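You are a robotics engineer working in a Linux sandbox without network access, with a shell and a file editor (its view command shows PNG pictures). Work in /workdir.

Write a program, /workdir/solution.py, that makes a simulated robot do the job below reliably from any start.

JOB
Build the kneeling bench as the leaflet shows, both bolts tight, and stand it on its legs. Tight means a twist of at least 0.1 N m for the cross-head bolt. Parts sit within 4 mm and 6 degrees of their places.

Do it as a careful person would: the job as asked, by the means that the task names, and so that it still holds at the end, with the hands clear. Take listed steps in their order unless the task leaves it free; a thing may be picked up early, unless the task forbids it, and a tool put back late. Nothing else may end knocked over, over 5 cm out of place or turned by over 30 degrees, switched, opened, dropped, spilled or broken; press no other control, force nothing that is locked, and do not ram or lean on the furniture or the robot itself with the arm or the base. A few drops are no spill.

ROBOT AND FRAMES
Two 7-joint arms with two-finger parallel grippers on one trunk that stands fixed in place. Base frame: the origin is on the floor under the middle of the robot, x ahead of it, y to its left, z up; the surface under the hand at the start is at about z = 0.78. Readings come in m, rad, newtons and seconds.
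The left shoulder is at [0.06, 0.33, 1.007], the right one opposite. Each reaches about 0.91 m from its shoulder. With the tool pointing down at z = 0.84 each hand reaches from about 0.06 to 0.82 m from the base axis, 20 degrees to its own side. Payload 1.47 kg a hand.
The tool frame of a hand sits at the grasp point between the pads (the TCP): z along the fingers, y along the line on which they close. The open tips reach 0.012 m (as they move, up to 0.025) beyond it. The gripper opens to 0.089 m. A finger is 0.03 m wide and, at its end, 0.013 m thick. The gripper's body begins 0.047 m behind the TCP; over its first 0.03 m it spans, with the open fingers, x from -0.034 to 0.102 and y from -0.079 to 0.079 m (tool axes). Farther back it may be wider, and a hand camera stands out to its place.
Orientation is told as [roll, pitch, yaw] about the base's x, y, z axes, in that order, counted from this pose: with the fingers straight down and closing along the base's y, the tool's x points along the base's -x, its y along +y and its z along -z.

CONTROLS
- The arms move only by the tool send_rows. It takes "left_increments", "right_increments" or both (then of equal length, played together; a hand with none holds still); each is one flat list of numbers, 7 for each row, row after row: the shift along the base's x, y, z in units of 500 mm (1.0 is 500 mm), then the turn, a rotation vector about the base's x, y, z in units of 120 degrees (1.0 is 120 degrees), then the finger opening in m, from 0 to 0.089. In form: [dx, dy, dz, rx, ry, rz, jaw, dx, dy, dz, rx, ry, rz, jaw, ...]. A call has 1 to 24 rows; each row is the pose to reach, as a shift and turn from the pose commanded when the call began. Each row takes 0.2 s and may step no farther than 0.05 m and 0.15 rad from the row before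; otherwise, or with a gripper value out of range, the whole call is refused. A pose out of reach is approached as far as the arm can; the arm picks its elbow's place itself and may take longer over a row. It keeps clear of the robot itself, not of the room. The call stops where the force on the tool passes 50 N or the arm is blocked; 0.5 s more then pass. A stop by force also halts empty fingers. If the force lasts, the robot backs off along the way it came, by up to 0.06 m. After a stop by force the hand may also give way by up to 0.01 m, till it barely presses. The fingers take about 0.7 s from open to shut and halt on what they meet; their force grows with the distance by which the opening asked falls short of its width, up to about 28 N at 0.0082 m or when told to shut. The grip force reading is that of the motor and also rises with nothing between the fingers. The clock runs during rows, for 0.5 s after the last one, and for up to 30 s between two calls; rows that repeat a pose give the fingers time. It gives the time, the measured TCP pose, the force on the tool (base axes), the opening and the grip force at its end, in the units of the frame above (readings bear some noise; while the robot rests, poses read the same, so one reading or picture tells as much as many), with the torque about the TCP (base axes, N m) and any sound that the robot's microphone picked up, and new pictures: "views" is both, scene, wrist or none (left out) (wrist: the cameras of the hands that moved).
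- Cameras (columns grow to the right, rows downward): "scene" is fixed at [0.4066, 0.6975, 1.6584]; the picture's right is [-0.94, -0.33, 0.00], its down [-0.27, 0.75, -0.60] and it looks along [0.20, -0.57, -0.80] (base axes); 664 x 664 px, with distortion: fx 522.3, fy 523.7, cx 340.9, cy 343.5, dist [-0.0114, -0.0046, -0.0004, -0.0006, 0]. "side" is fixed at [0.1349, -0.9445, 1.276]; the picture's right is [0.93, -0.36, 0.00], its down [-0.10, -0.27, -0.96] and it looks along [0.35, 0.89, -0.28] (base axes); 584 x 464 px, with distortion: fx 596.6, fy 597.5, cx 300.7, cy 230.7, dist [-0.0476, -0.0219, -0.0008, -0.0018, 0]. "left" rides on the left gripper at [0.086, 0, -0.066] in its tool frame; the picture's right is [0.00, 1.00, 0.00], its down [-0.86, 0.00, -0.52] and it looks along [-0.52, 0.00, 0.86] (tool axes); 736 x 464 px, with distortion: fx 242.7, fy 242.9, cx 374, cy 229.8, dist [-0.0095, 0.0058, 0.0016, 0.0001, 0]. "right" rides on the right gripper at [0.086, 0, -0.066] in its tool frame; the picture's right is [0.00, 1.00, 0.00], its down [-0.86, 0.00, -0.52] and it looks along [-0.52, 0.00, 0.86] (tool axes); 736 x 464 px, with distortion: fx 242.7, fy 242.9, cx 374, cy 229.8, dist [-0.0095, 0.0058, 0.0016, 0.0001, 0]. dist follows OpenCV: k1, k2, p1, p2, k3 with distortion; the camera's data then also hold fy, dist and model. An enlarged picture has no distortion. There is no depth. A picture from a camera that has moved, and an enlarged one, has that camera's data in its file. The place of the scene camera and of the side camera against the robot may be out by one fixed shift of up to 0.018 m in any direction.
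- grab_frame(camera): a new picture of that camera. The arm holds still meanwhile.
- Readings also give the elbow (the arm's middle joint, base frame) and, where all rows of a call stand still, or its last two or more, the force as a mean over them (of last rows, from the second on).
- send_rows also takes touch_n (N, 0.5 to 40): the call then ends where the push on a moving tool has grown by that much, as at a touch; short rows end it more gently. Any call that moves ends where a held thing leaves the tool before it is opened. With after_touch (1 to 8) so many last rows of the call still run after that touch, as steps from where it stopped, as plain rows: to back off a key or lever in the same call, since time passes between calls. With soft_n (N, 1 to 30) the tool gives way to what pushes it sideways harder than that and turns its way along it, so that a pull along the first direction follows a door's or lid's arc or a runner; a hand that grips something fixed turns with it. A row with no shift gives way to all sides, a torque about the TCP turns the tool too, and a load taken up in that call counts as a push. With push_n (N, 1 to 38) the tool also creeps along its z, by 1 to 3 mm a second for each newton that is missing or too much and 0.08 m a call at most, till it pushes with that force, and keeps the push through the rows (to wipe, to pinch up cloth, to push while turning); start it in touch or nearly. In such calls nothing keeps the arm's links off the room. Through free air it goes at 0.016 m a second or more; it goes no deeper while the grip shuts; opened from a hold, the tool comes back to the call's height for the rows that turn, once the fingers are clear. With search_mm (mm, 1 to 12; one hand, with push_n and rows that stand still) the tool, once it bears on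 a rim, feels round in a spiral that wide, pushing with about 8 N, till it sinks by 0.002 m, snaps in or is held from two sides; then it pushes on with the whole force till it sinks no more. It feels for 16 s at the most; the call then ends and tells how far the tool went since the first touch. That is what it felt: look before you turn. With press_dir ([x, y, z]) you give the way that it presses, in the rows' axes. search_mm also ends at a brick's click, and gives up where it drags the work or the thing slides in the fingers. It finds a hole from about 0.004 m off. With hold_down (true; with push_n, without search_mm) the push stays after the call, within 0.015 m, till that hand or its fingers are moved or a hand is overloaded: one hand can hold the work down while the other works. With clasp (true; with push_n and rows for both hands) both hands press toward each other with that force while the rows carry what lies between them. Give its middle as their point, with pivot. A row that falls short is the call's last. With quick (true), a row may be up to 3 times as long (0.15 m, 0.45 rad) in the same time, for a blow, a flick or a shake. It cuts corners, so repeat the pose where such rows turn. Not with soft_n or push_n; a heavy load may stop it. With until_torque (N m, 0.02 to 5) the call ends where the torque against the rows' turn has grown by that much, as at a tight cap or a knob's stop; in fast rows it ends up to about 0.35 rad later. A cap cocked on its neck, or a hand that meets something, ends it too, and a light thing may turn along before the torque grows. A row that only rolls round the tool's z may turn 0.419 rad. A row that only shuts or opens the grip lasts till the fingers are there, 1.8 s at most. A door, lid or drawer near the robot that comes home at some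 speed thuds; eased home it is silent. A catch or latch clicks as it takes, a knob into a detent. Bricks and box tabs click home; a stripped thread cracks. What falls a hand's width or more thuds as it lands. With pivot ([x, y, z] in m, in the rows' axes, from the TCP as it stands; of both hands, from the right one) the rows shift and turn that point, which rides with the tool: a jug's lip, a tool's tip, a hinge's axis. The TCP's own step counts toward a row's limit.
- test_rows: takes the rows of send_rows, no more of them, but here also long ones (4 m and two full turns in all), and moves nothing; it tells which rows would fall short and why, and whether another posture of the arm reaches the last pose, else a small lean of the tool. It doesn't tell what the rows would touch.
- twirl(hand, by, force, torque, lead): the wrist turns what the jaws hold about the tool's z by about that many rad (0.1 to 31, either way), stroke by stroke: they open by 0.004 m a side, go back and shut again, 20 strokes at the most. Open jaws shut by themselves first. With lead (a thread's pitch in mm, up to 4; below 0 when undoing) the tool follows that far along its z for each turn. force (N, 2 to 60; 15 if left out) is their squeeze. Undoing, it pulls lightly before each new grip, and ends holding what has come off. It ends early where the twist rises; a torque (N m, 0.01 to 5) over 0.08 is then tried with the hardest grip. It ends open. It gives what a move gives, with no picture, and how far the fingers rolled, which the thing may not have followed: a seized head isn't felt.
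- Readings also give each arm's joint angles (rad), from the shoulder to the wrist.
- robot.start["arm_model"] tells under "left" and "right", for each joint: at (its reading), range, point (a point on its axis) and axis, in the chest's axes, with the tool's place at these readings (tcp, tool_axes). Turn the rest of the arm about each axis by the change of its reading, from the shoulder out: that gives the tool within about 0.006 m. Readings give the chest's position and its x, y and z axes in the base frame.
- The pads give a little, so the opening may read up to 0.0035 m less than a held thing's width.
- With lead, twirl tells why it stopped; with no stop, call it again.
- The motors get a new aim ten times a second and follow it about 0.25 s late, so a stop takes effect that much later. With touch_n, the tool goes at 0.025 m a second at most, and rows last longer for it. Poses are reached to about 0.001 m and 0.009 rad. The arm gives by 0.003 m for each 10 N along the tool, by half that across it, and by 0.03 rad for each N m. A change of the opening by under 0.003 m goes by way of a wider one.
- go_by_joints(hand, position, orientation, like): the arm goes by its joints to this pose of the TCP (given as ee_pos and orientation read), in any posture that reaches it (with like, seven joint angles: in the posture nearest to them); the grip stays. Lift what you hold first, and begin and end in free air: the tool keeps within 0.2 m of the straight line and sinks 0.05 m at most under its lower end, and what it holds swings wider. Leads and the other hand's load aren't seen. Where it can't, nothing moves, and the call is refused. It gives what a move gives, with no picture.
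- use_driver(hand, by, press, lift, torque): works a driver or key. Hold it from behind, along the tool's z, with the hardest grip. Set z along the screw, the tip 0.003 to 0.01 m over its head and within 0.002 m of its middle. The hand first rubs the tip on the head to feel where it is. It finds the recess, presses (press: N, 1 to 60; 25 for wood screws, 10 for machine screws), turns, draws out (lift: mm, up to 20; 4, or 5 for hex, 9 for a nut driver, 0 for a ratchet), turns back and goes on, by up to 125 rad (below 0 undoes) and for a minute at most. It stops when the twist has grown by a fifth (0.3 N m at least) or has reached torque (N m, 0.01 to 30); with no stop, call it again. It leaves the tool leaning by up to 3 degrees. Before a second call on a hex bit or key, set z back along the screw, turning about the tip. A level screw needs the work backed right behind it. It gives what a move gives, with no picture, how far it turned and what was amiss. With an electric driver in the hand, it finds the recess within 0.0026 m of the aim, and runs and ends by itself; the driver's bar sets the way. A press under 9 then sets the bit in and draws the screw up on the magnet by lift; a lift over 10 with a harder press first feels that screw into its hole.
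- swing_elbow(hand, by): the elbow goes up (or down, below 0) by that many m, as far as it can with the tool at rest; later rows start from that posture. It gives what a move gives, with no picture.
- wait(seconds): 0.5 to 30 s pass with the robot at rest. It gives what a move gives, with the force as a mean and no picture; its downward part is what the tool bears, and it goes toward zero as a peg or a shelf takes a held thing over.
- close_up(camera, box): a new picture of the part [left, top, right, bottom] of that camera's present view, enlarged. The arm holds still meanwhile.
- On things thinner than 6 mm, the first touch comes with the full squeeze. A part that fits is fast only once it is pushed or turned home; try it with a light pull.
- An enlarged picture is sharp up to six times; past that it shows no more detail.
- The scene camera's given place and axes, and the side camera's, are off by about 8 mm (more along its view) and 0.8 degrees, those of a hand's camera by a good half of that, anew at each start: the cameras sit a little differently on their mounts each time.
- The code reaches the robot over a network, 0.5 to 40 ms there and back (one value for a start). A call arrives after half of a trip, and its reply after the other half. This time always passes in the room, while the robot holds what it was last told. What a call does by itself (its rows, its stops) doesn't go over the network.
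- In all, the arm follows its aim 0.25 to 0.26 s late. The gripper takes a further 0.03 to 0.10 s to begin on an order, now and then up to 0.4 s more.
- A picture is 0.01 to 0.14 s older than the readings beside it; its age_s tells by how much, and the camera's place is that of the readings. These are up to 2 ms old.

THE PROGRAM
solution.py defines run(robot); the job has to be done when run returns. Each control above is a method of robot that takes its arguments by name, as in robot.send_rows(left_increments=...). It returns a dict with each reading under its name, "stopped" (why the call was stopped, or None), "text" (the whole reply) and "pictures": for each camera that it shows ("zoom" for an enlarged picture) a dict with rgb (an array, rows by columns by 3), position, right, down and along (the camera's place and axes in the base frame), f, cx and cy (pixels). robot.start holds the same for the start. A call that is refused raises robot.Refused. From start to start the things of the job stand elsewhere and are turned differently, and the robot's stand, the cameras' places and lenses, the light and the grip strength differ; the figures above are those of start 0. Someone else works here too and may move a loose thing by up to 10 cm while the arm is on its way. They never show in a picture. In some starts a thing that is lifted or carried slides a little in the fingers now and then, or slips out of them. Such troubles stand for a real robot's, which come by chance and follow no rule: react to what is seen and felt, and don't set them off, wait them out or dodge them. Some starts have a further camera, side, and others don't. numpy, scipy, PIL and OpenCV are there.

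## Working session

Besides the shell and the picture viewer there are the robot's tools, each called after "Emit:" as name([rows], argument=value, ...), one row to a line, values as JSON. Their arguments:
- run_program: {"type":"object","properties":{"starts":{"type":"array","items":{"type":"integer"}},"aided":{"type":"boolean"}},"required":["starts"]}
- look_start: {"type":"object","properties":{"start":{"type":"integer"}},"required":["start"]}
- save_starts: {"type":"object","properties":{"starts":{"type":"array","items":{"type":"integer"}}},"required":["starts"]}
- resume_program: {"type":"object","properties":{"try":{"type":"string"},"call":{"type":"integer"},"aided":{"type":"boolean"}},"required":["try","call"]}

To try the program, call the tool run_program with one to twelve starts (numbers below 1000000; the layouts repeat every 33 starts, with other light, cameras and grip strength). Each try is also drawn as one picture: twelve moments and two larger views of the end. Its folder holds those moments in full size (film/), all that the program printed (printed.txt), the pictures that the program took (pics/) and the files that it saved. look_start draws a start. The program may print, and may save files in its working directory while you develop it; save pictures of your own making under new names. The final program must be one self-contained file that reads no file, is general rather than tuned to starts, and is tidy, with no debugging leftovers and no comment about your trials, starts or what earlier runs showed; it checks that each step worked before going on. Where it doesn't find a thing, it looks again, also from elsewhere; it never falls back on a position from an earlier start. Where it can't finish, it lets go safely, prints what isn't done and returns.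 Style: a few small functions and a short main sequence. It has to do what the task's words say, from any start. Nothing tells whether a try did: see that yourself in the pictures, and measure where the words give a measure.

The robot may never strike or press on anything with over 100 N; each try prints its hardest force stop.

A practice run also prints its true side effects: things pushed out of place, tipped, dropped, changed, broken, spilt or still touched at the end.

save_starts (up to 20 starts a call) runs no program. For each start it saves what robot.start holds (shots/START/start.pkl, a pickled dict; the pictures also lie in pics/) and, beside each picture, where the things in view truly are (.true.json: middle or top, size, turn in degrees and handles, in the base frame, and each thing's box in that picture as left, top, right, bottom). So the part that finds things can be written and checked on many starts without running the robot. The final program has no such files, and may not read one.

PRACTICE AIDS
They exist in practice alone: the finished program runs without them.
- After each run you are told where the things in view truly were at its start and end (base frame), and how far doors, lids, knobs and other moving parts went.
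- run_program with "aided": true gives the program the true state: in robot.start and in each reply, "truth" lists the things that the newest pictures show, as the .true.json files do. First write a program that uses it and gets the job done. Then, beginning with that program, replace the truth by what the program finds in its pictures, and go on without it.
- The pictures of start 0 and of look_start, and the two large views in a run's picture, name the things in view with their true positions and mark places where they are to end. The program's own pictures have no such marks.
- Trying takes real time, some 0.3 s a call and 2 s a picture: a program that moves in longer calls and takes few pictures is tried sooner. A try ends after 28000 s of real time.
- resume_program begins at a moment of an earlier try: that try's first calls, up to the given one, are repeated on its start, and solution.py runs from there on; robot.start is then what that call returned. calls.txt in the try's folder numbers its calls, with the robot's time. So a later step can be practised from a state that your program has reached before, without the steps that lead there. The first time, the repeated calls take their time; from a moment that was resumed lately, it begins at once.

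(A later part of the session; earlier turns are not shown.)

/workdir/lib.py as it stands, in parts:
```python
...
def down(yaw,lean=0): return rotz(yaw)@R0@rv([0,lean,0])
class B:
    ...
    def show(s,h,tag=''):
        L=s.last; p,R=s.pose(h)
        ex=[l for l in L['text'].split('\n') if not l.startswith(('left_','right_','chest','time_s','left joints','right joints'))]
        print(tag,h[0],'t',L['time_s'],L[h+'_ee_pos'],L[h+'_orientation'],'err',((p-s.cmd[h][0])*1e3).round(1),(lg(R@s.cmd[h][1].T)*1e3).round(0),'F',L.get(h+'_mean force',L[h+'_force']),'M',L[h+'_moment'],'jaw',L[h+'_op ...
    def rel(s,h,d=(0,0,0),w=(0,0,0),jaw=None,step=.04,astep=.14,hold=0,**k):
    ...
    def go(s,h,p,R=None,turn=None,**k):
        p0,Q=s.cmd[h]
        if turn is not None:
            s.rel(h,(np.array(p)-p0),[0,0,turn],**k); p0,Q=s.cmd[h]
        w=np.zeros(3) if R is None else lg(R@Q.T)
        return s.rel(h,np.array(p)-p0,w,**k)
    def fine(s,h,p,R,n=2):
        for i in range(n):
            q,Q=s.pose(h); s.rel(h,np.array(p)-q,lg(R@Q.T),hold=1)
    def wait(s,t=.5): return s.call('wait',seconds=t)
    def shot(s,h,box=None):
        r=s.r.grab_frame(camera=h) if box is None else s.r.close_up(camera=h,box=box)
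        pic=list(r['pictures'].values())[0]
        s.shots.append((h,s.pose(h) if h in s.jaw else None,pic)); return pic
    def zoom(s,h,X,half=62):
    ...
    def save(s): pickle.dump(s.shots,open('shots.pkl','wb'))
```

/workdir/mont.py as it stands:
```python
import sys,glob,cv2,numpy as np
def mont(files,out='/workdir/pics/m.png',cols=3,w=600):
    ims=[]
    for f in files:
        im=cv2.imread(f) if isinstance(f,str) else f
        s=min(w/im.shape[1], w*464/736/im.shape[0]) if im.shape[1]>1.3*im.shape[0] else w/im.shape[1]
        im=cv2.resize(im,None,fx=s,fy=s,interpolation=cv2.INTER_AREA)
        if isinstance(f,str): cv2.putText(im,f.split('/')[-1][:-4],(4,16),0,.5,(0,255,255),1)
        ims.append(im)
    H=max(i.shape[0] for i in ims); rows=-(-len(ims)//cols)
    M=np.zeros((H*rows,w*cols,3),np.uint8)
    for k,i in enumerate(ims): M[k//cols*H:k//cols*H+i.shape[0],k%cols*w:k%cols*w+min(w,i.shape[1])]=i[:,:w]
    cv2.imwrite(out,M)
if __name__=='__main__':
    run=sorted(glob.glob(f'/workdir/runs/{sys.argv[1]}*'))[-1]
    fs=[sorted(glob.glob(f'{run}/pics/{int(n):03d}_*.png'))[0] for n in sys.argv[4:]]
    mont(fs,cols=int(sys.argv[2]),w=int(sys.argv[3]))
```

```bash
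cd /workdir; R=runs/$(ls runs | tail -1); head -22 $R/printed.txt; python3 -c "
import mont,glob
fs=[f for f in sorted(glob.glob('$R/pics/*.png')) if '/000_' not in f]
mont.mont(fs,cols=4,w=450)"
```

```text
 r t 3.5 [0.3507, -0.4987, 1.0993] [0.0, 0.0, 0.0] err [ 0.7  1.3 -0.7] [0. 0. 0.] F [0.6, 0.6, 0.4] M [-0.03, 0.01, -0.02] jaw 0.089 0.1 q [ 1.  -1.  -0.8  2.  -0.7  1.9 -2.9] 
 r t 4.5 [0.3506, -0.4985, 1.0994] [0.0, 0.0, 0.0] err [ 0.6  1.5 -0.6] [0. 0. 0.] F [-0.01, -0.31, -0.04] M [0.0, 0.0, -0.02] jaw 0.089 0.1 q [ 1.  -1.  -0.8  2.  -0.7  1.9 -2.9] 
fast l t 7.5 [0.5998, 0.2999, 1.08] [0.004, 0.002, 1.569] err [-0.2 -0.1  0. ] [-2.  4. -2.] F [0.2, -0.2, 0.2] M [-0.02, 0.04, 0.0] jaw 0.0888 0.0 q [ 2.3 -0.4 -2.   1.4 -0.4  1.5 -1.3] 
 l t 8.5 [0.5998, 0.2999, 1.08] [0.001, 0.0, 1.565] err [-0.2 -0.1  0. ] [ 0.  1. -6.] F [0.2, 0.19, -0.04] M [0.01, 0.05, -0.03] jaw 0.0888 0.1 q [ 2.3 -0.4 -2.   1.4 -0.4  1.5 -1.3] 
 l t 10.0 [0.5998, 0.2998, 1.08] [0.003, 0.0, 1.565] err [-0.2 -0.2  0. ] [ 0.  3. -6.] F [0.16, 0.06, -0.11] M [0.0, -0.01, 0.02] jaw 0.0888 0.1 q [ 2.3 -0.4 -2.   1.4 -0.4  1.5 -1.3] 
fast l t 12.7 [0.4495, 0.1009, 0.9009] [0.0, -0.005, 2.965] err [-0.5  0.9  0.9] [ 1.  5. -2.] F [0.2, -0.3, -0.2] M [0.01, 0.03, -0.05] jaw 0.0888 0.1 q [ 2.5 -0.1 -1.9  2.2 -0.1  0.9  0.4] 
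 l t 13.8 [0.4499, 0.101, 0.9013] [0.0, -0.004, 2.965] err [-0.1  1.   1.3] [ 1.  4. -2.] F [0.22, 0.03, 0.04] M [-0.01, 0.02, 0.0] jaw 0.0888 0.0 q [ 2.5 -0.1 -1.9  2.2 -0.1  0.9  0.4] 
small l t 14.5 [0.4496, 0.1009, 0.9003] [0.0, -0.004, 2.965] err [-0.7  0.9  0.3] [ 1.  4. -2.] F [0.1, -0.3, 0.2] M [-0.02, -0.01, 0.01] jaw 0.0888 0.1 q [ 2.5 -0.1 -1.9  2.2 -0.1  0.9  0.4] 
small l t 15.2 [0.45, 0.1, 0.9008] [0.0, -0.004, 2.965] err [-0.6  0.   0.8] [ 1.  4. -2.] F [0.2, 0.4, 0.1] M [0.03, 0.0, 0.02] jaw 0.0888 0.0 q [ 2.4 -0.1 -1.9  2.2 -0.1  0.9  0.4] 
small l t 15.9 [0.4511, 0.099, 0.8994] [0.0, -0.005, 2.965] err [ 0.2 -1.  -0.6] [ 1.  5. -2.] F [0.2, -0.9, 0.4] M [-0.01, -0.01, 0.0] jaw 0.0888 0.0 q [ 2.4 -0.1 -1.9  2.2 -0.1  0.9  0.5] 
small l t 16.7 [0.4504, 0.1, 0.9007] [-0.002, -0.004, 2.965] err [-0.2  0.   0.7] [ 3.  4. -2.] F [0.4, -0.1, -0.3] M [-0.02, 0.0, 0.01] jaw 0.0888 0.1 q [ 2.4 -0.1 -1.9  2.2 -0.1  0.9  0.4] 
small l t 17.4 [0.4503, 0.0997, 0.9006] [0.0, -0.004, 2.965] err [-0.  -0.3  0.6] [ 1.  4. -2.] F [0.2, -0.3, 0.3] M [-0.02, 0.02, -0.03] jaw 0.0888 0.0 q [ 2.4 -0.1 -1.9  2.2 -0.1  0.9  0.4] 
small l t 18.1 [0.449, 0.0994, 0.9005] [0.0, -0.004, 2.965] err [-1.  -0.6  0.5] [ 1.  4. -2.] F [-0.1, -0.8, 0.2] M [-0.02, 0.04, 0.05] jaw 0.0888 0.0 q [ 2.4 -0.1 -1.9  2.2 -0.1  0.9  0.4] 
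touch 0 l t 21.6 [0.4494, 0.0996, 0.8244] [0.0, -0.002, 2.965] err [0. 0. 0.] [0. 0. 0.] F [-0.3, -0.3, 1.0] M [0.01, -0.03, -0.02] jaw 0.0 22.0 q [ 2.6 -0.4 -2.1  2.3 -0.5  0.8  0.7] stopped in row 6 (left hand): the force on the tool changed by as much as was asked; the commanded pose now lies on the row's line, as far along as the tool got stopped in row 6 (left hand): the force on the tool changed by as much as was asked; the commanded pose now lies on the row's line, as far along as the tool got
 l t 22.6 [0.4494, 0.0997, 0.8244] [0.0, -0.002, 2.965] err [0.  0.1 0. ] [0. 0. 0.] F [-0.02, 0.09, 0.15] M [0.0, 0.03, 0.0] jaw 0.0 22.1 q [ 2.6 -0.4 -2.1  2.3 -0.5  0.8  0.7] 
 l t 23.3 [0.4493, 0.1, 0.8334] [0.0, -0.002, 2.965] err [-0.1  0.4 -1. ] [0. 0. 0.] F [0.4, -0.1, 0.4] M [-0.01, -0.02, -0.03] jaw 0.0 22.1 q [ 2.6 -0.3 -2.   2.3 -0.4  0.8  0.7] 
touch 0.018 l t 26.4 [0.4503, 0.0998, 0.8251] [0.0, -0.002, 2.965] err [0. 0. 0.] [0. 0. 0.] F [0.9, 0.1, 0.0] M [0.0, -0.02, -0.01] jaw 0.0179 0.0 q [ 2.6 -0.4 -2.1  2.3 -0.5  0.8  0.7] stopped in row 5 (left hand): the force on the tool changed by as much as was asked; the commanded pose now lies on the row's line, as far along as the tool got stopped in row 5 (left hand): the force on the tool changed by as much as was asked; the commanded pose now lies on the row's line, as far along as the tool got
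 l t 27.4 [0.4503, 0.0998, 0.8251] [0.0, -0.002, 2.965] err [0. 0. 0.] [0. 0. 0.] F [0.1, -0.07, 0.47] M [0.0, 0.0, 0.02] jaw 0.0179 0.2 q [ 2.6 -0.4 -2.1  2.3 -0.5  0.8  0.7] 
 l t 28.2 [0.45, 0.1002, 0.8341] [0.0, -0.002, 2.965] err [-0.3  0.4 -1. ] [0. 0. 0.] F [-1.1, -0.1, -0.3] M [0.0, 0.0, -0.02] jaw 0.0179 0.1 q [ 2.6 -0.3 -2.   2.3 -0.4  0.8  0.7] 
touch 0.036 l t 31.4 [0.4502, 0.1, 0.8245] [0.0, -0.002, 2.965] err [0. 0. 0.] [0. 0. 0.] F [1.0, -0.5, 0.5] M [-0.04, -0.01, -0.02] jaw 0.0362 0.1 q [ 2.6 -0.4 -2.   2.3 -0.5  0.8  0.7] stopped in row 6 (left hand): the force on the tool changed by as much as was asked; the commanded pose now lies on the row's line, as far along as the tool got stopped in row 6 (left hand): the force on the tool changed by as much as was asked; the commanded pose now lies on the row's line, as far along as the tool got
 l t 32.4 [0.4503, 0.1001, 0.8246] [0.0, -0.002, 2.965] err [0.1 0.1 0.1] [0. 0. 0.] F [-0.21, 0.18, -0.11] M [0.0, 0.03, -0.02] jaw 0.0362 0.1 q [ 2.6 -0.4 -2.   2.3 -0.5  0.8  0.7] 
 l t 33.1 [0.45, 0.1016, 0.8336] [0.0, 0.0, 2.965] err [-0.2  1.6 -0.9] [-0. -2.  0.] F [0.3, 0.0, 0.4] M [-0.02, 0.01, 0.03] jaw 0.0362 0.1 q [ 2.6 -0.3 -2.   2.3 -0.4  0.8  0.7] 
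```

View /workdir/pics/m.png

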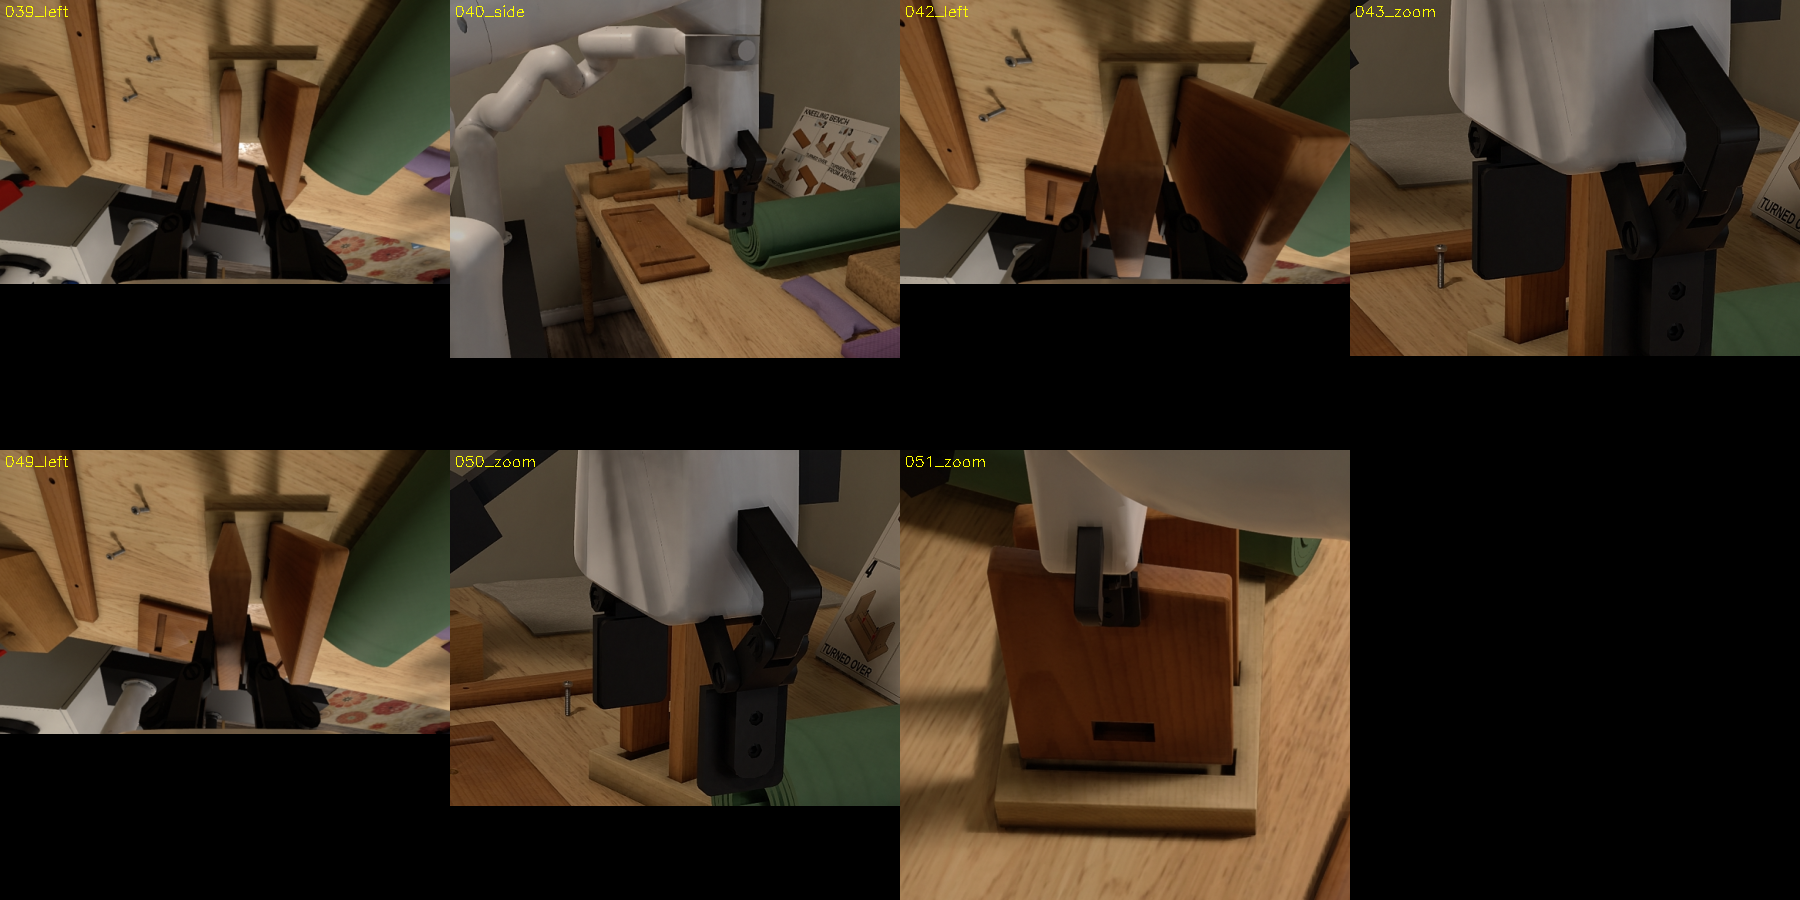

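```bash
cd /workdir; tail -12 runs/005_start0/calls.txt; cat >> lib.py <<'EOF'
def truth(b,name,cam='scene'):
    r=b.r.grab_frame(camera=cam)
    out=[(t['centre'],t.get('yaw'),t.get('tilt'),t.get('foot_top_z')) for t in r['truth'] if name in t['name']] if isinstance(r['truth'],list) else r['truth']
    print('   TRUTH',name,out); return out
EOF
sed -i "s/ex=\[l for l in L\['text'\].split('\\\\n') if not l.startswith((/ex=[l[:230].replace('the force on the tool changed by as much as was asked; the commanded pose now lies on the row'+chr(39)+'s line, as far along as the tool got','touch') for l in L['text'].split('\\\\n') if not l.startswith((/; s/,L\['stopped'\] or '',\*ex/,*ex/" lib.py; grep -n "ex=" lib.py | cut -c1-150
cat > solution.py <<'EOF'
import sys; sys.path.insert(0,'/workdir')
from lib import *
def run(robot):
    b=B(robot); h='left'; b.jaw[h]=0
    for i in range(5):
        b.rel(h,[0,0,.01]); b.show(h,'lift'); truth(b,'bench leg')
    b.rel(h,[0,0,.03]); b.show(h,'lift'); truth(b,'bench leg')
    a=deg(89.21); ax=np.array([np.cos(a),np.sin(a),0]); c=np.array([.4497,.0998,0])+.16*ax
    R=down(a+np.pi/2)
    b.go(h,c+[0,0,1.0],R); b.show(h,'over'); truth(b,'bench leg'); b.shot(h)
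    b.go(h,c+[0,0,.945],R); b.fine(h,c+[0,0,.945],R); b.show(h,'over'); truth(b,'bench leg'); b.shot(h); b.zoom(h,c+[.06,0,.8]); b.zoom('scene',c+[0,0,.8],60)
    b.rel(h,[0,0,-.03],step=.003,touch_n=5); b.show(h,'touch'); truth(b,'bench leg'); b.zoom(h,c+[.06,0,.8]); b.zoom('scene',c+[0,0,.8],60)
    b.rel(h,hold=2,push_n=12,search_mm=4); b.show(h,'search'); truth(b,'bench'); b.zoom(h,c+[.06,0,.8]); b.zoom('scene',c+[0,0,.8],60)
    b.save()
EOF
```

```text
32 42.6 s grab_frame
33 42.7 s grab_frame
34 44.0 s send_rows
35 44.0 s grab_frame
36 44.0 s close_up
37 45.2 s send_rows
38 46.2 s wait
39 47.7 s send_rows
40 49.2 s wait
41 49.3 s grab_frame
42 49.3 s close_up
43 49.3 s close_up
21:        ex=[l[:230].replace('the force on the tool changed by as much as was asked; the commanded pose now lies on the row'+chr(39)+'s line, as far
```

Emit:
resume_program(try="runs/005_start0", call=38, aided=true)

```text
start 0: the program ran to its end; ended at 75 s after 33 calls; force stops 0; side effects: kb leg0 is still touched; picture: runs/006_start0/film.png
truly, at the start (base frame, m): bench seat middle [0.449, 0.1, 0.79], turned -91.0 degrees; bench leg middle [0.668, 0.158, 0.881], turned -73.0 degrees; bench leg middle [0.689, 0.091, 0.881], turned 107.0 degrees; locking bar middle [0.622, 0.421, 0.789], turned -1.0 degrees; cross-head bolt middle [0.708, 0.304, 0.799], turned -24.0 degrees; cross-head bolt middle [0.628, 0.343, 0.799], turned -42.0 degrees; electric cross screwdriver middle [0.438, 0.501, 0.939], turned 11.0 degrees; way bar (green end pushed in: it drives in; red: o middle [0.439, 0.497, 0.888], slid to 0.005 (shut -0.005, open 0.005); cross screwdriver middle [0.52, 0.518, 0.881], turned 11.0 degrees; electric cross screwdriver shaft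 middle [0.438, 0.502, 0.835], turned to 0.0 degrees (shut 0.0, open 360.0); tool block middle [0.48, 0.51, 0.815], turned 11.0 degrees; leg holder middle [0.686, 0.101, 0.795], turned -73.0 degrees
truly, at the end (base frame, m): bench seat middle [0.454, 0.105, 0.79], turned -90.0 degrees; bench leg middle [0.455, 0.266, 0.876], turned -90.0 degrees; bench leg middle [0.689, 0.092, 0.881], turned 107.0 degrees; locking bar middle [0.622, 0.421, 0.789], turned -1.0 degrees; cross-head bolt middle [0.708, 0.304, 0.799], turned -24.0 degrees; cross-head bolt middle [0.628, 0.343, 0.799], turned -42.0 degrees; way bar (green end pushed in: it drives in; red: o middle [0.439, 0.497, 0.888], slid to 0.005 (shut -0.005, open 0.005); electric cross screwdriver middle [0.438, 0.501, 0.939], turned 11.0 degrees; electric cross screwdriver shaft middle [0.438, 0.502, 0.835], turned to 0.0 degrees (shut 0.0, open 360.0); cross screwdriver middle [0.52, 0.518, 0.881], turned 11.0 degrees; tool block middle [0.48, 0.51, 0.815], turned 11.0 degrees; leg holder middle [0.686, 0.101, 0.795], turned -73.0 degrees; left prop table drawer middle [0.722, 0.338, 0.663], slid to 0.0 (shut 0.0, open 0.705)
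truly, parts that move: way bar (green end pushed in: it drives in; red: o slides from -5 (shut) to 5 (open) mm: 5 at the start, 5 to 5 on the way, 5 at the end; electric cross screwdriver shaft turns from 0 (shut) to 360 (open) degrees: 0 at the start, 0 to 0 on the way, 0 at the end; left prop table drawer slides from 0 (shut) to 705 (open) mm: 0 at the start, 0 to 0 on the way, 0 at the end
01, 0.06, -0.03] jaw 0.018 28.2 q [ 0.9  0.8 -1.   1.2  0.7  1.4  0.2]
   TRUTH bench leg [([0.67, 0.159, 0.9], -73.0, 0, [0.813, 0.987]), ([0.689, 0.092, 0.881], 107.0, 0, [0.794, 0.968])]
lift l t 48.9 [0.6687, 0.1588, 0.969] [0.0, 0.0, -2.845] err [-0.1 -0.3 -0.8] [0. 0. 0.] F [-0.2, -0.1, -1.2] M [-0.01, 0.03, 0.01] jaw 0.018 28.3 q [ 0.9  0.8 -1.   1.2  0.7  1.5  0.2]
   TRUTH bench leg [([0.669, 0.159, 0.91], -73.0, 0, [0.823, 0.997]), ([0.689, 0.092, 0.881], 107.0, 0, [0.794, 0.968])]
lift l t 49.6 [0.6692, 0.1587, 0.979] [0.0, 0.0, -2.845] err [ 0.4 -0.4 -0.8] [0. 0. 0.] F [-0.4, 0.3, -2.2] M [0.03, 0.0, -0.03] jaw 0.018 28.0 q [ 0.8  0.8 -1.   1.2  0.6  1.5  0.3]
   TRUTH bench leg [([0.67, 0.159, 0.92], -73.0, 0, [0.833, 1.007]), ([0.689, 0.092, 0.881], 107.0, 0, [0.794, 0.968])]
lift l t 50.6 [0.6684, 0.157, 1.0088] [0.0, 0.0, -2.847] err [-0.4 -2.1 -1. ] [ 0.  0. -2.] F [-0.2, 0.4, -1.0] M [-0.01, -0.01, 0.02] jaw 0.018 27.8 q [ 0.8  0.8 -1.   1.1  0.7  1.6  0.3]
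   TRUTH bench leg [([0.669, 0.157, 0.95], -73.0, 0, [0.863, 1.037]), ([0.689, 0.092, 0.881], 107.0, 0, [0.794, 0.968])]
over l t 52.5 [0.45, 0.2583, 0.9992] [-0.002, 0.0, 3.127] err [-1.9 -1.5 -0.8] [ 2. -0. -1.] F [-0.2, 0.5, -1.4] M [0.0, 0.0, -0.03] jaw 0.018 27.3 q [ 2.2  0.5 -2.2  2.2  0.4  1.3 -0.2]
   TRUTH bench leg [([0.451, 0.258, 0.94], -91.0, 0, [0.853, 1.027]), ([0.689, 0.092, 0.881], 107.0, 0, [0.794, 0.968])]
over l t 55.4 [0.4528, 0.2607, 0.9406] [-0.002, -0.004, 3.131] err [-0.4 -2.6 -2.7] [-4.  2. -2.] F [-1.1, -0.7, -3.3] M [-0.09, 0.09, -0.1] jaw 0.018 27.7 q [ 2.1  0.4 -2.1  2.3  0.4  1.1 -0.2]
   TRUTH bench leg [([0.453, 0.26, 0.882], -91.0, 1, [0.794, 0.97]), ([0.689, 0.092, 0.881], 107.0, 0, [0.794, 0.968])]
touch l t 57.0 [0.4532, 0.2611, 0.9343] [-0.002, 0.0, 3.131] err [0. 0. 0.] [0. 0. 0.] F [1.1, -1.9, -2.4] M [-0.19, -0.02, -0.13] jaw 0.018 28.0 q [ 2.1  0.4 -2.1  2.3  0.4  1.1 -0.2] stopped in row 4 (left hand): touch
   TRUTH bench leg [([0.454, 0.261, 0.875], -91.0, 0, [0.788, 0.963]), ([0.689, 0.092, 0.881], 107.0, 0, [0.794, 0.968])]
search l t 74.4 [0.4549, 0.2659, 0.9335] [-0.004, -0.016, -3.131] err [0. 0. 0.] [0. 0. 0.] F [-0.4, -1.0, 6.35] M [-0.17, 0.18, -0.31] jaw 0.018 28.1 q [ 2.1  0.5 -2.   2.3  0.5  1.1 -0.2] the left tool went since the first touch: [0.0015, 0.0038, -0.0007]
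   TRUTH bench [([0.454, 0.105, 0.79], -90.0, 0, [0.78, 0.8]), ([0.455, 0.266, 0.876], -90.0, 1, [0.788, 0.963]), ([0.689, 0.092, 0.881], 107.0, 0, [0.794, 0.968])]
```

```bash
cd /workdir; cat > last.py <<'EOF'
import sys,glob,mont
R=sorted(glob.glob('/workdir/runs/*'))[-1]
n=int(sys.argv[1]) if len(sys.argv)>1 else 0
print(R); t=open(R+'/printed.txt').read()
print(t[:max(0,len(t)-1900)] if n==0 else '')
fs=[f for f in sorted(glob.glob(R+'/pics/*.png')) if '/000_' not in f]
if len(sys.argv)>2: fs=eval('fs'+sys.argv[2])
if fs: mont.mont(fs,cols=4 if len(fs)>6 else 3,w=420 if len(fs)>6 else 500)
EOF
python3 last.py
```

```text
/workdir/runs/006_start0
lift l t 46.4 [0.6685, 0.159, 0.9401] [0.002, 0.002, -2.845] err [-0.3 -0.1  0.3] [-1. -2. -0.] F [0.7, -0.4, 0.1] M [0.03, 0.05, 0.0] jaw 0.0186 0.0 q [ 0.9  0.8 -1.   1.3  0.7  1.4  0.2]
   TRUTH bench leg [([0.669, 0.159, 0.881], -73.0, 0, [0.794, 0.968]), ([0.689, 0.091, 0.881], 107.0, 0, [0.794, 0.968])]
lift l t 47.3 [0.6686, 0.1594, 0.9483] [0.0, -0.002, -2.845] err [-0.2  0.3 -1.5] [-1.  2. -0.] F [0.1, -0.6, -1.7] M [-0.04, 0.0, -0.02] jaw 0.018 27.7 q [ 0.9  0.8 -1.   1.2  0.7  1.4  0.2]
   TRUTH bench leg [([0.669, 0.159, 0.889], -73.0, 0, [0.802, 0.976]), ([0.689, 0.092, 0.881], 107.0, 0, [0.794, 0.968])]
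lift l t 48.1 [0.6693, 0.1583, 0.9591] [0.0, 0.0, -2.845] err [ 0.5 -0.8 -0.7] [0. 0. 0.] F [0.3, -0.3, -1.3] M [0.01, 0.06, -0.03] jaw 0.018 28.2 q [ 0.9  0.8 -1.   1.2  0.7  1.4  0.2]
   TRUTH bench leg [([0.67, 0.159, 0.9], -73.0, 0, [0.813, 0.987]), ([0.689, 0.092, 0.881], 107.0, 0, [0.794, 0.968])]
lift l t 48.9 [0.6687, 0.1588, 0.969] [0.0, 0.0, -2.845] err [-0.1 -0.3 -0.8] [0. 0. 0.] F [-0.2, -0.1, -1.2] M [-0.01, 0.03, 0.01] jaw 0.018 28.3 q [ 0.9  0.8 -1.   1.2  0.7  1.5  0.2]
   TRUTH bench leg [([0.669, 0.159, 0.91], -73.0, 0, [0.823, 0.997]), ([0.689, 0.092, 0.881], 107.0, 0, [0.794, 0.968])]
lift l t 49.6 [0.6692, 0.1587, 0.979] [0.0, 0.0, -2.845] err [ 0.4 -0.4 -0.8] [0. 0. 0.] F [-0.4, 0.3, 
```

View /workdir/pics/m.png

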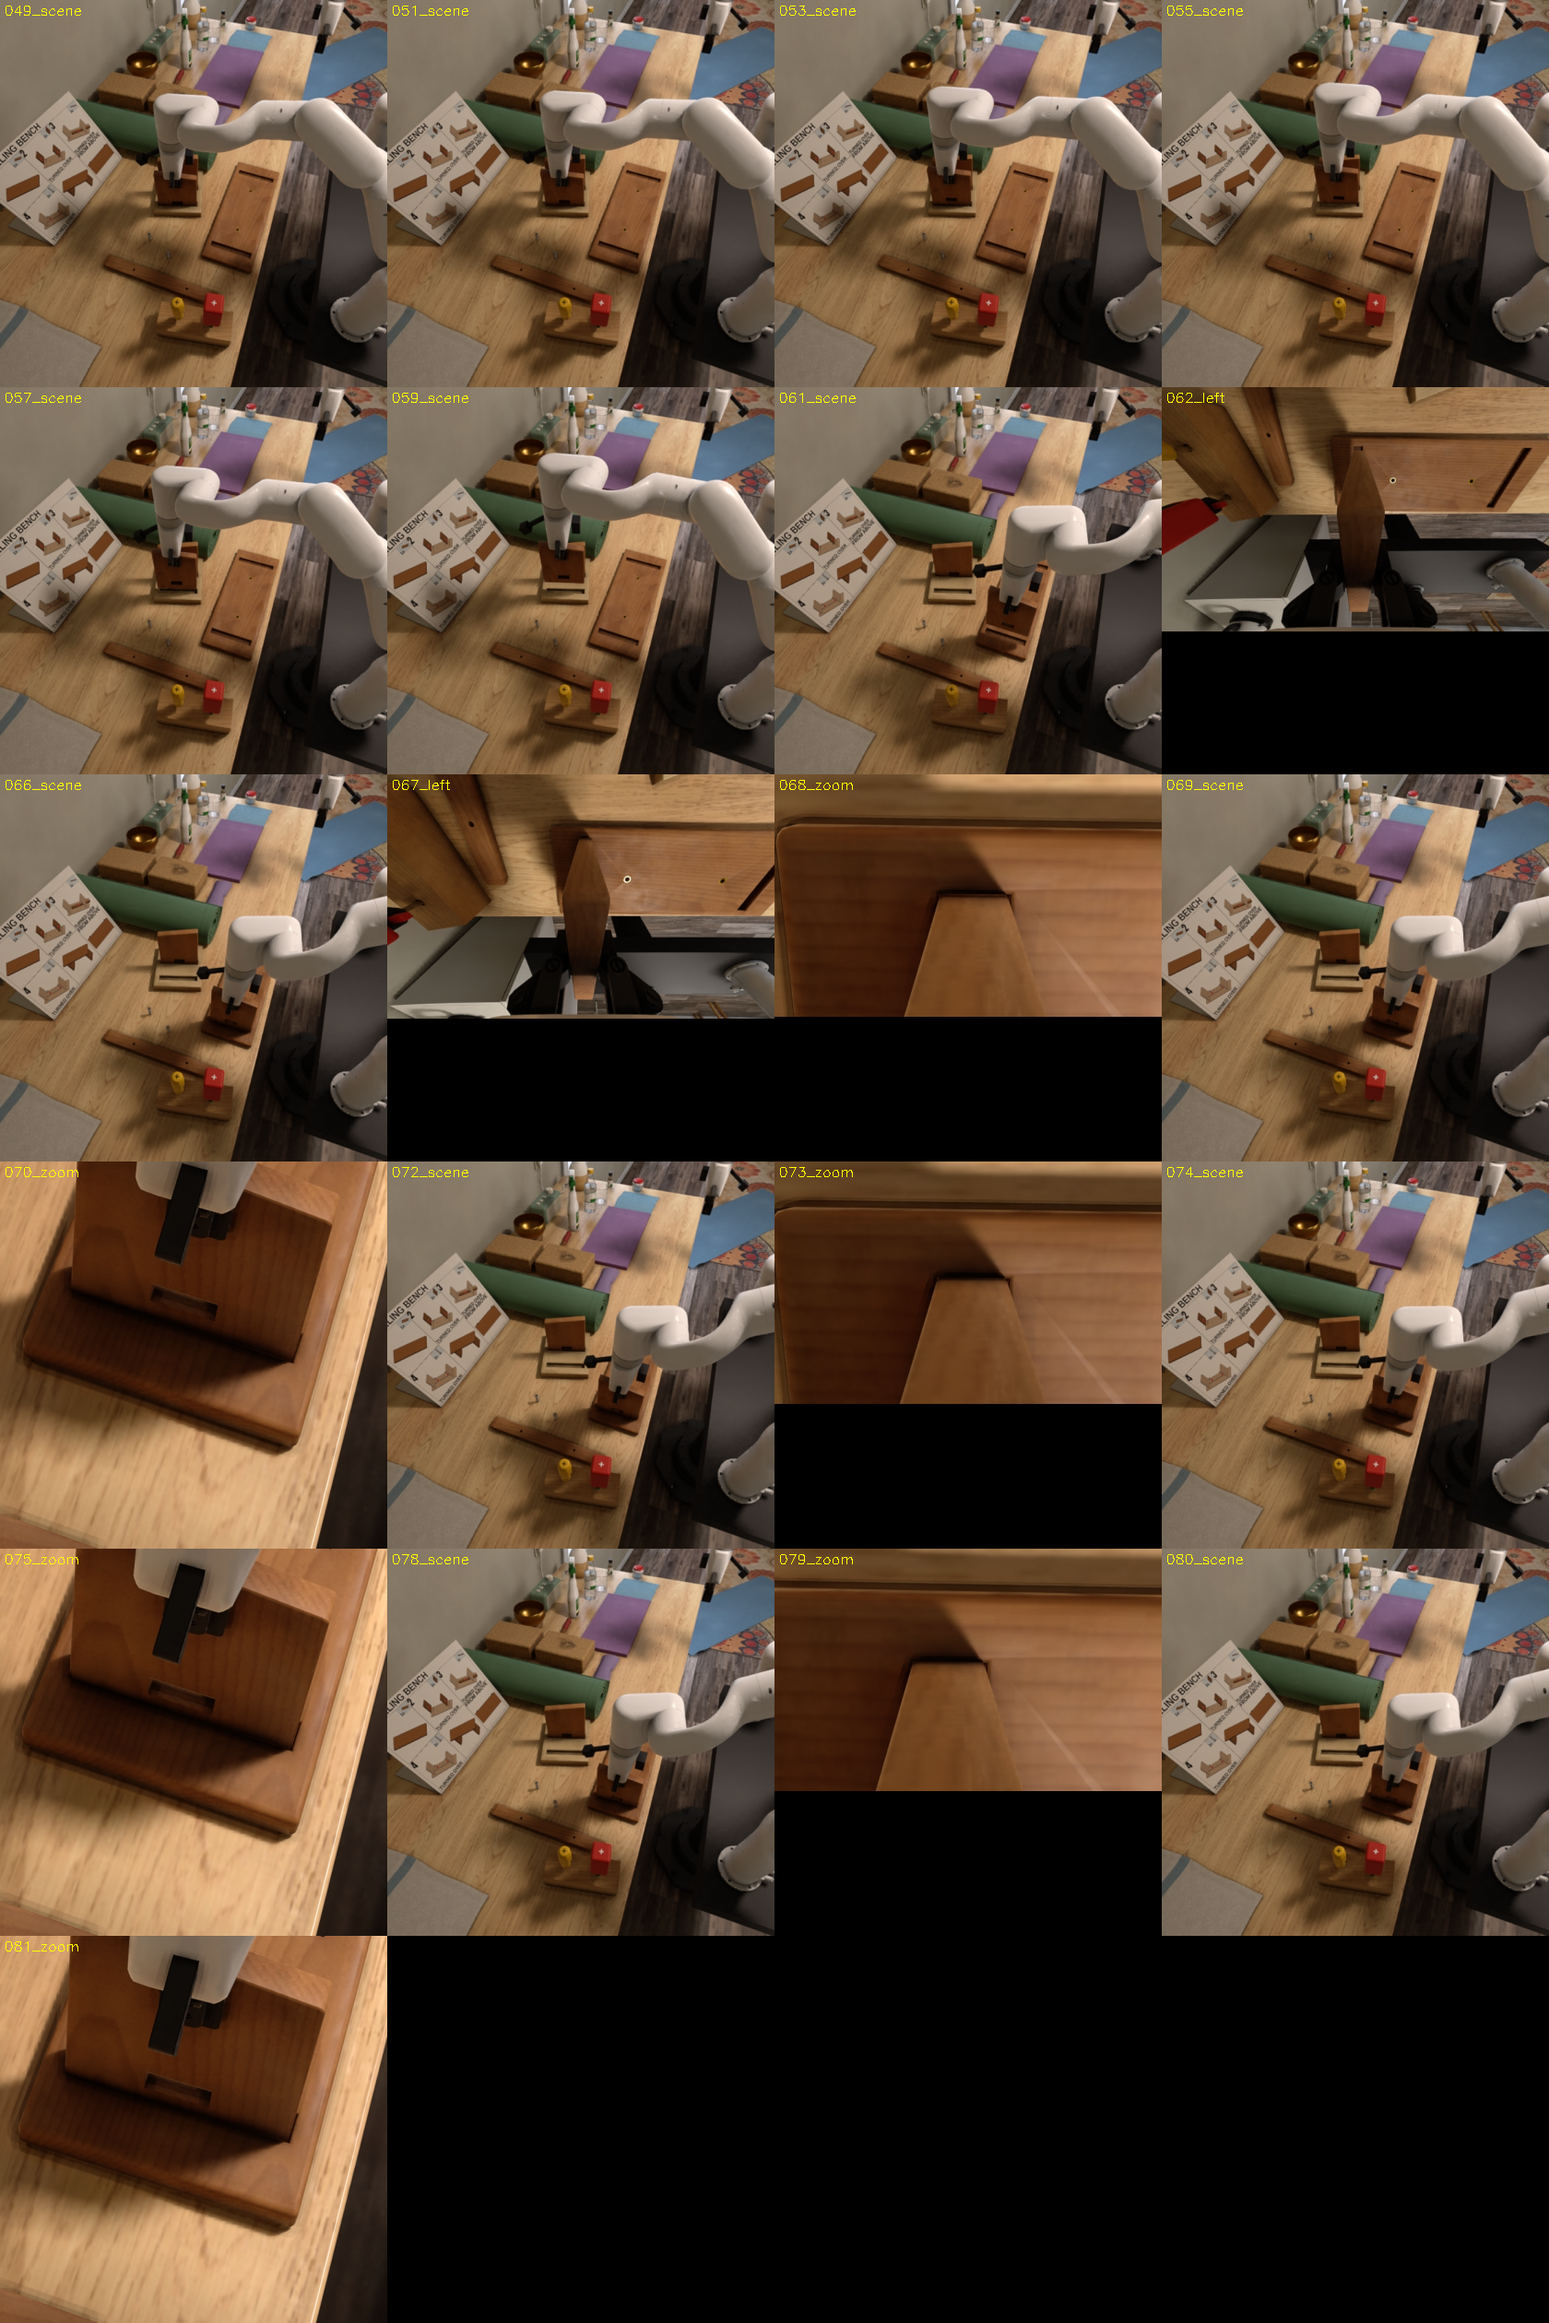

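```bash
cd /workdir; cat > solution.py <<'EOF'
import sys; sys.path.insert(0,'/workdir')
from lib import *
def run(robot):
    b=B(robot)
    T=robot.start['truth']
    leg=max([t for t in T if t['name']=='bench leg'],key=lambda t:t['centre'][1]); c=np.array(leg['centre'])
    h='left' if c[1]>-.05 else 'right'; o='right' if h=='left' else 'left'
    b.go(o,[.3,.55 if o=='left' else -.5,1.12])
    y=deg((leg['yaw']+90+90)%180+90)
    if h=='right': y-=2*np.pi
    b.go(h,[.5,c[1],1.06],down(y),turn=y,jaw=.04)
    b.go(h,[c[0],c[1],1.0]); b.go(h,[c[0],c[1],.93])
    def st(tag):
        L=b.last; print(tag,L['time_s'],L[h+'_ee_pos'][2],L[h+'_opening'],L[h+'_grip_force'],L[h+'_force'][2],(L['stopped'] or '')[:80],end=' | ')
    def tr():
        r=robot.grab_frame(camera=h); print([ (round(t['centre'][2]-b.last[h+'_ee_pos'][2],4),t['tilt']) for t in r['truth'] if t['name']=='bench leg' and abs(t['centre'][1]-c[1])<.03])
    for k in range(3):
        b.rel(h,jaw=0); st('shut')
        if k==1: b.wait(); st('wait')
        for i in range(2): b.rel(h,[0,0,.006]); st('up')
        tr()
        b.rel(h,[0,0,.04],step=.01); st('up'); tr()
        for i in range(2):
            b.rel(h,[-.1,0,.03],step=.02); st('go'); b.rel(h,[.1,0,-.03],step=.02); st('go')
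        tr()
        b.rel(h,[0,0,-.08],step=.005,touch_n=5); st('down'); b.rel(h,jaw=.04); b.go(h,[c[0],c[1],.93]); print()
EOF
```

```text
(no output)
```

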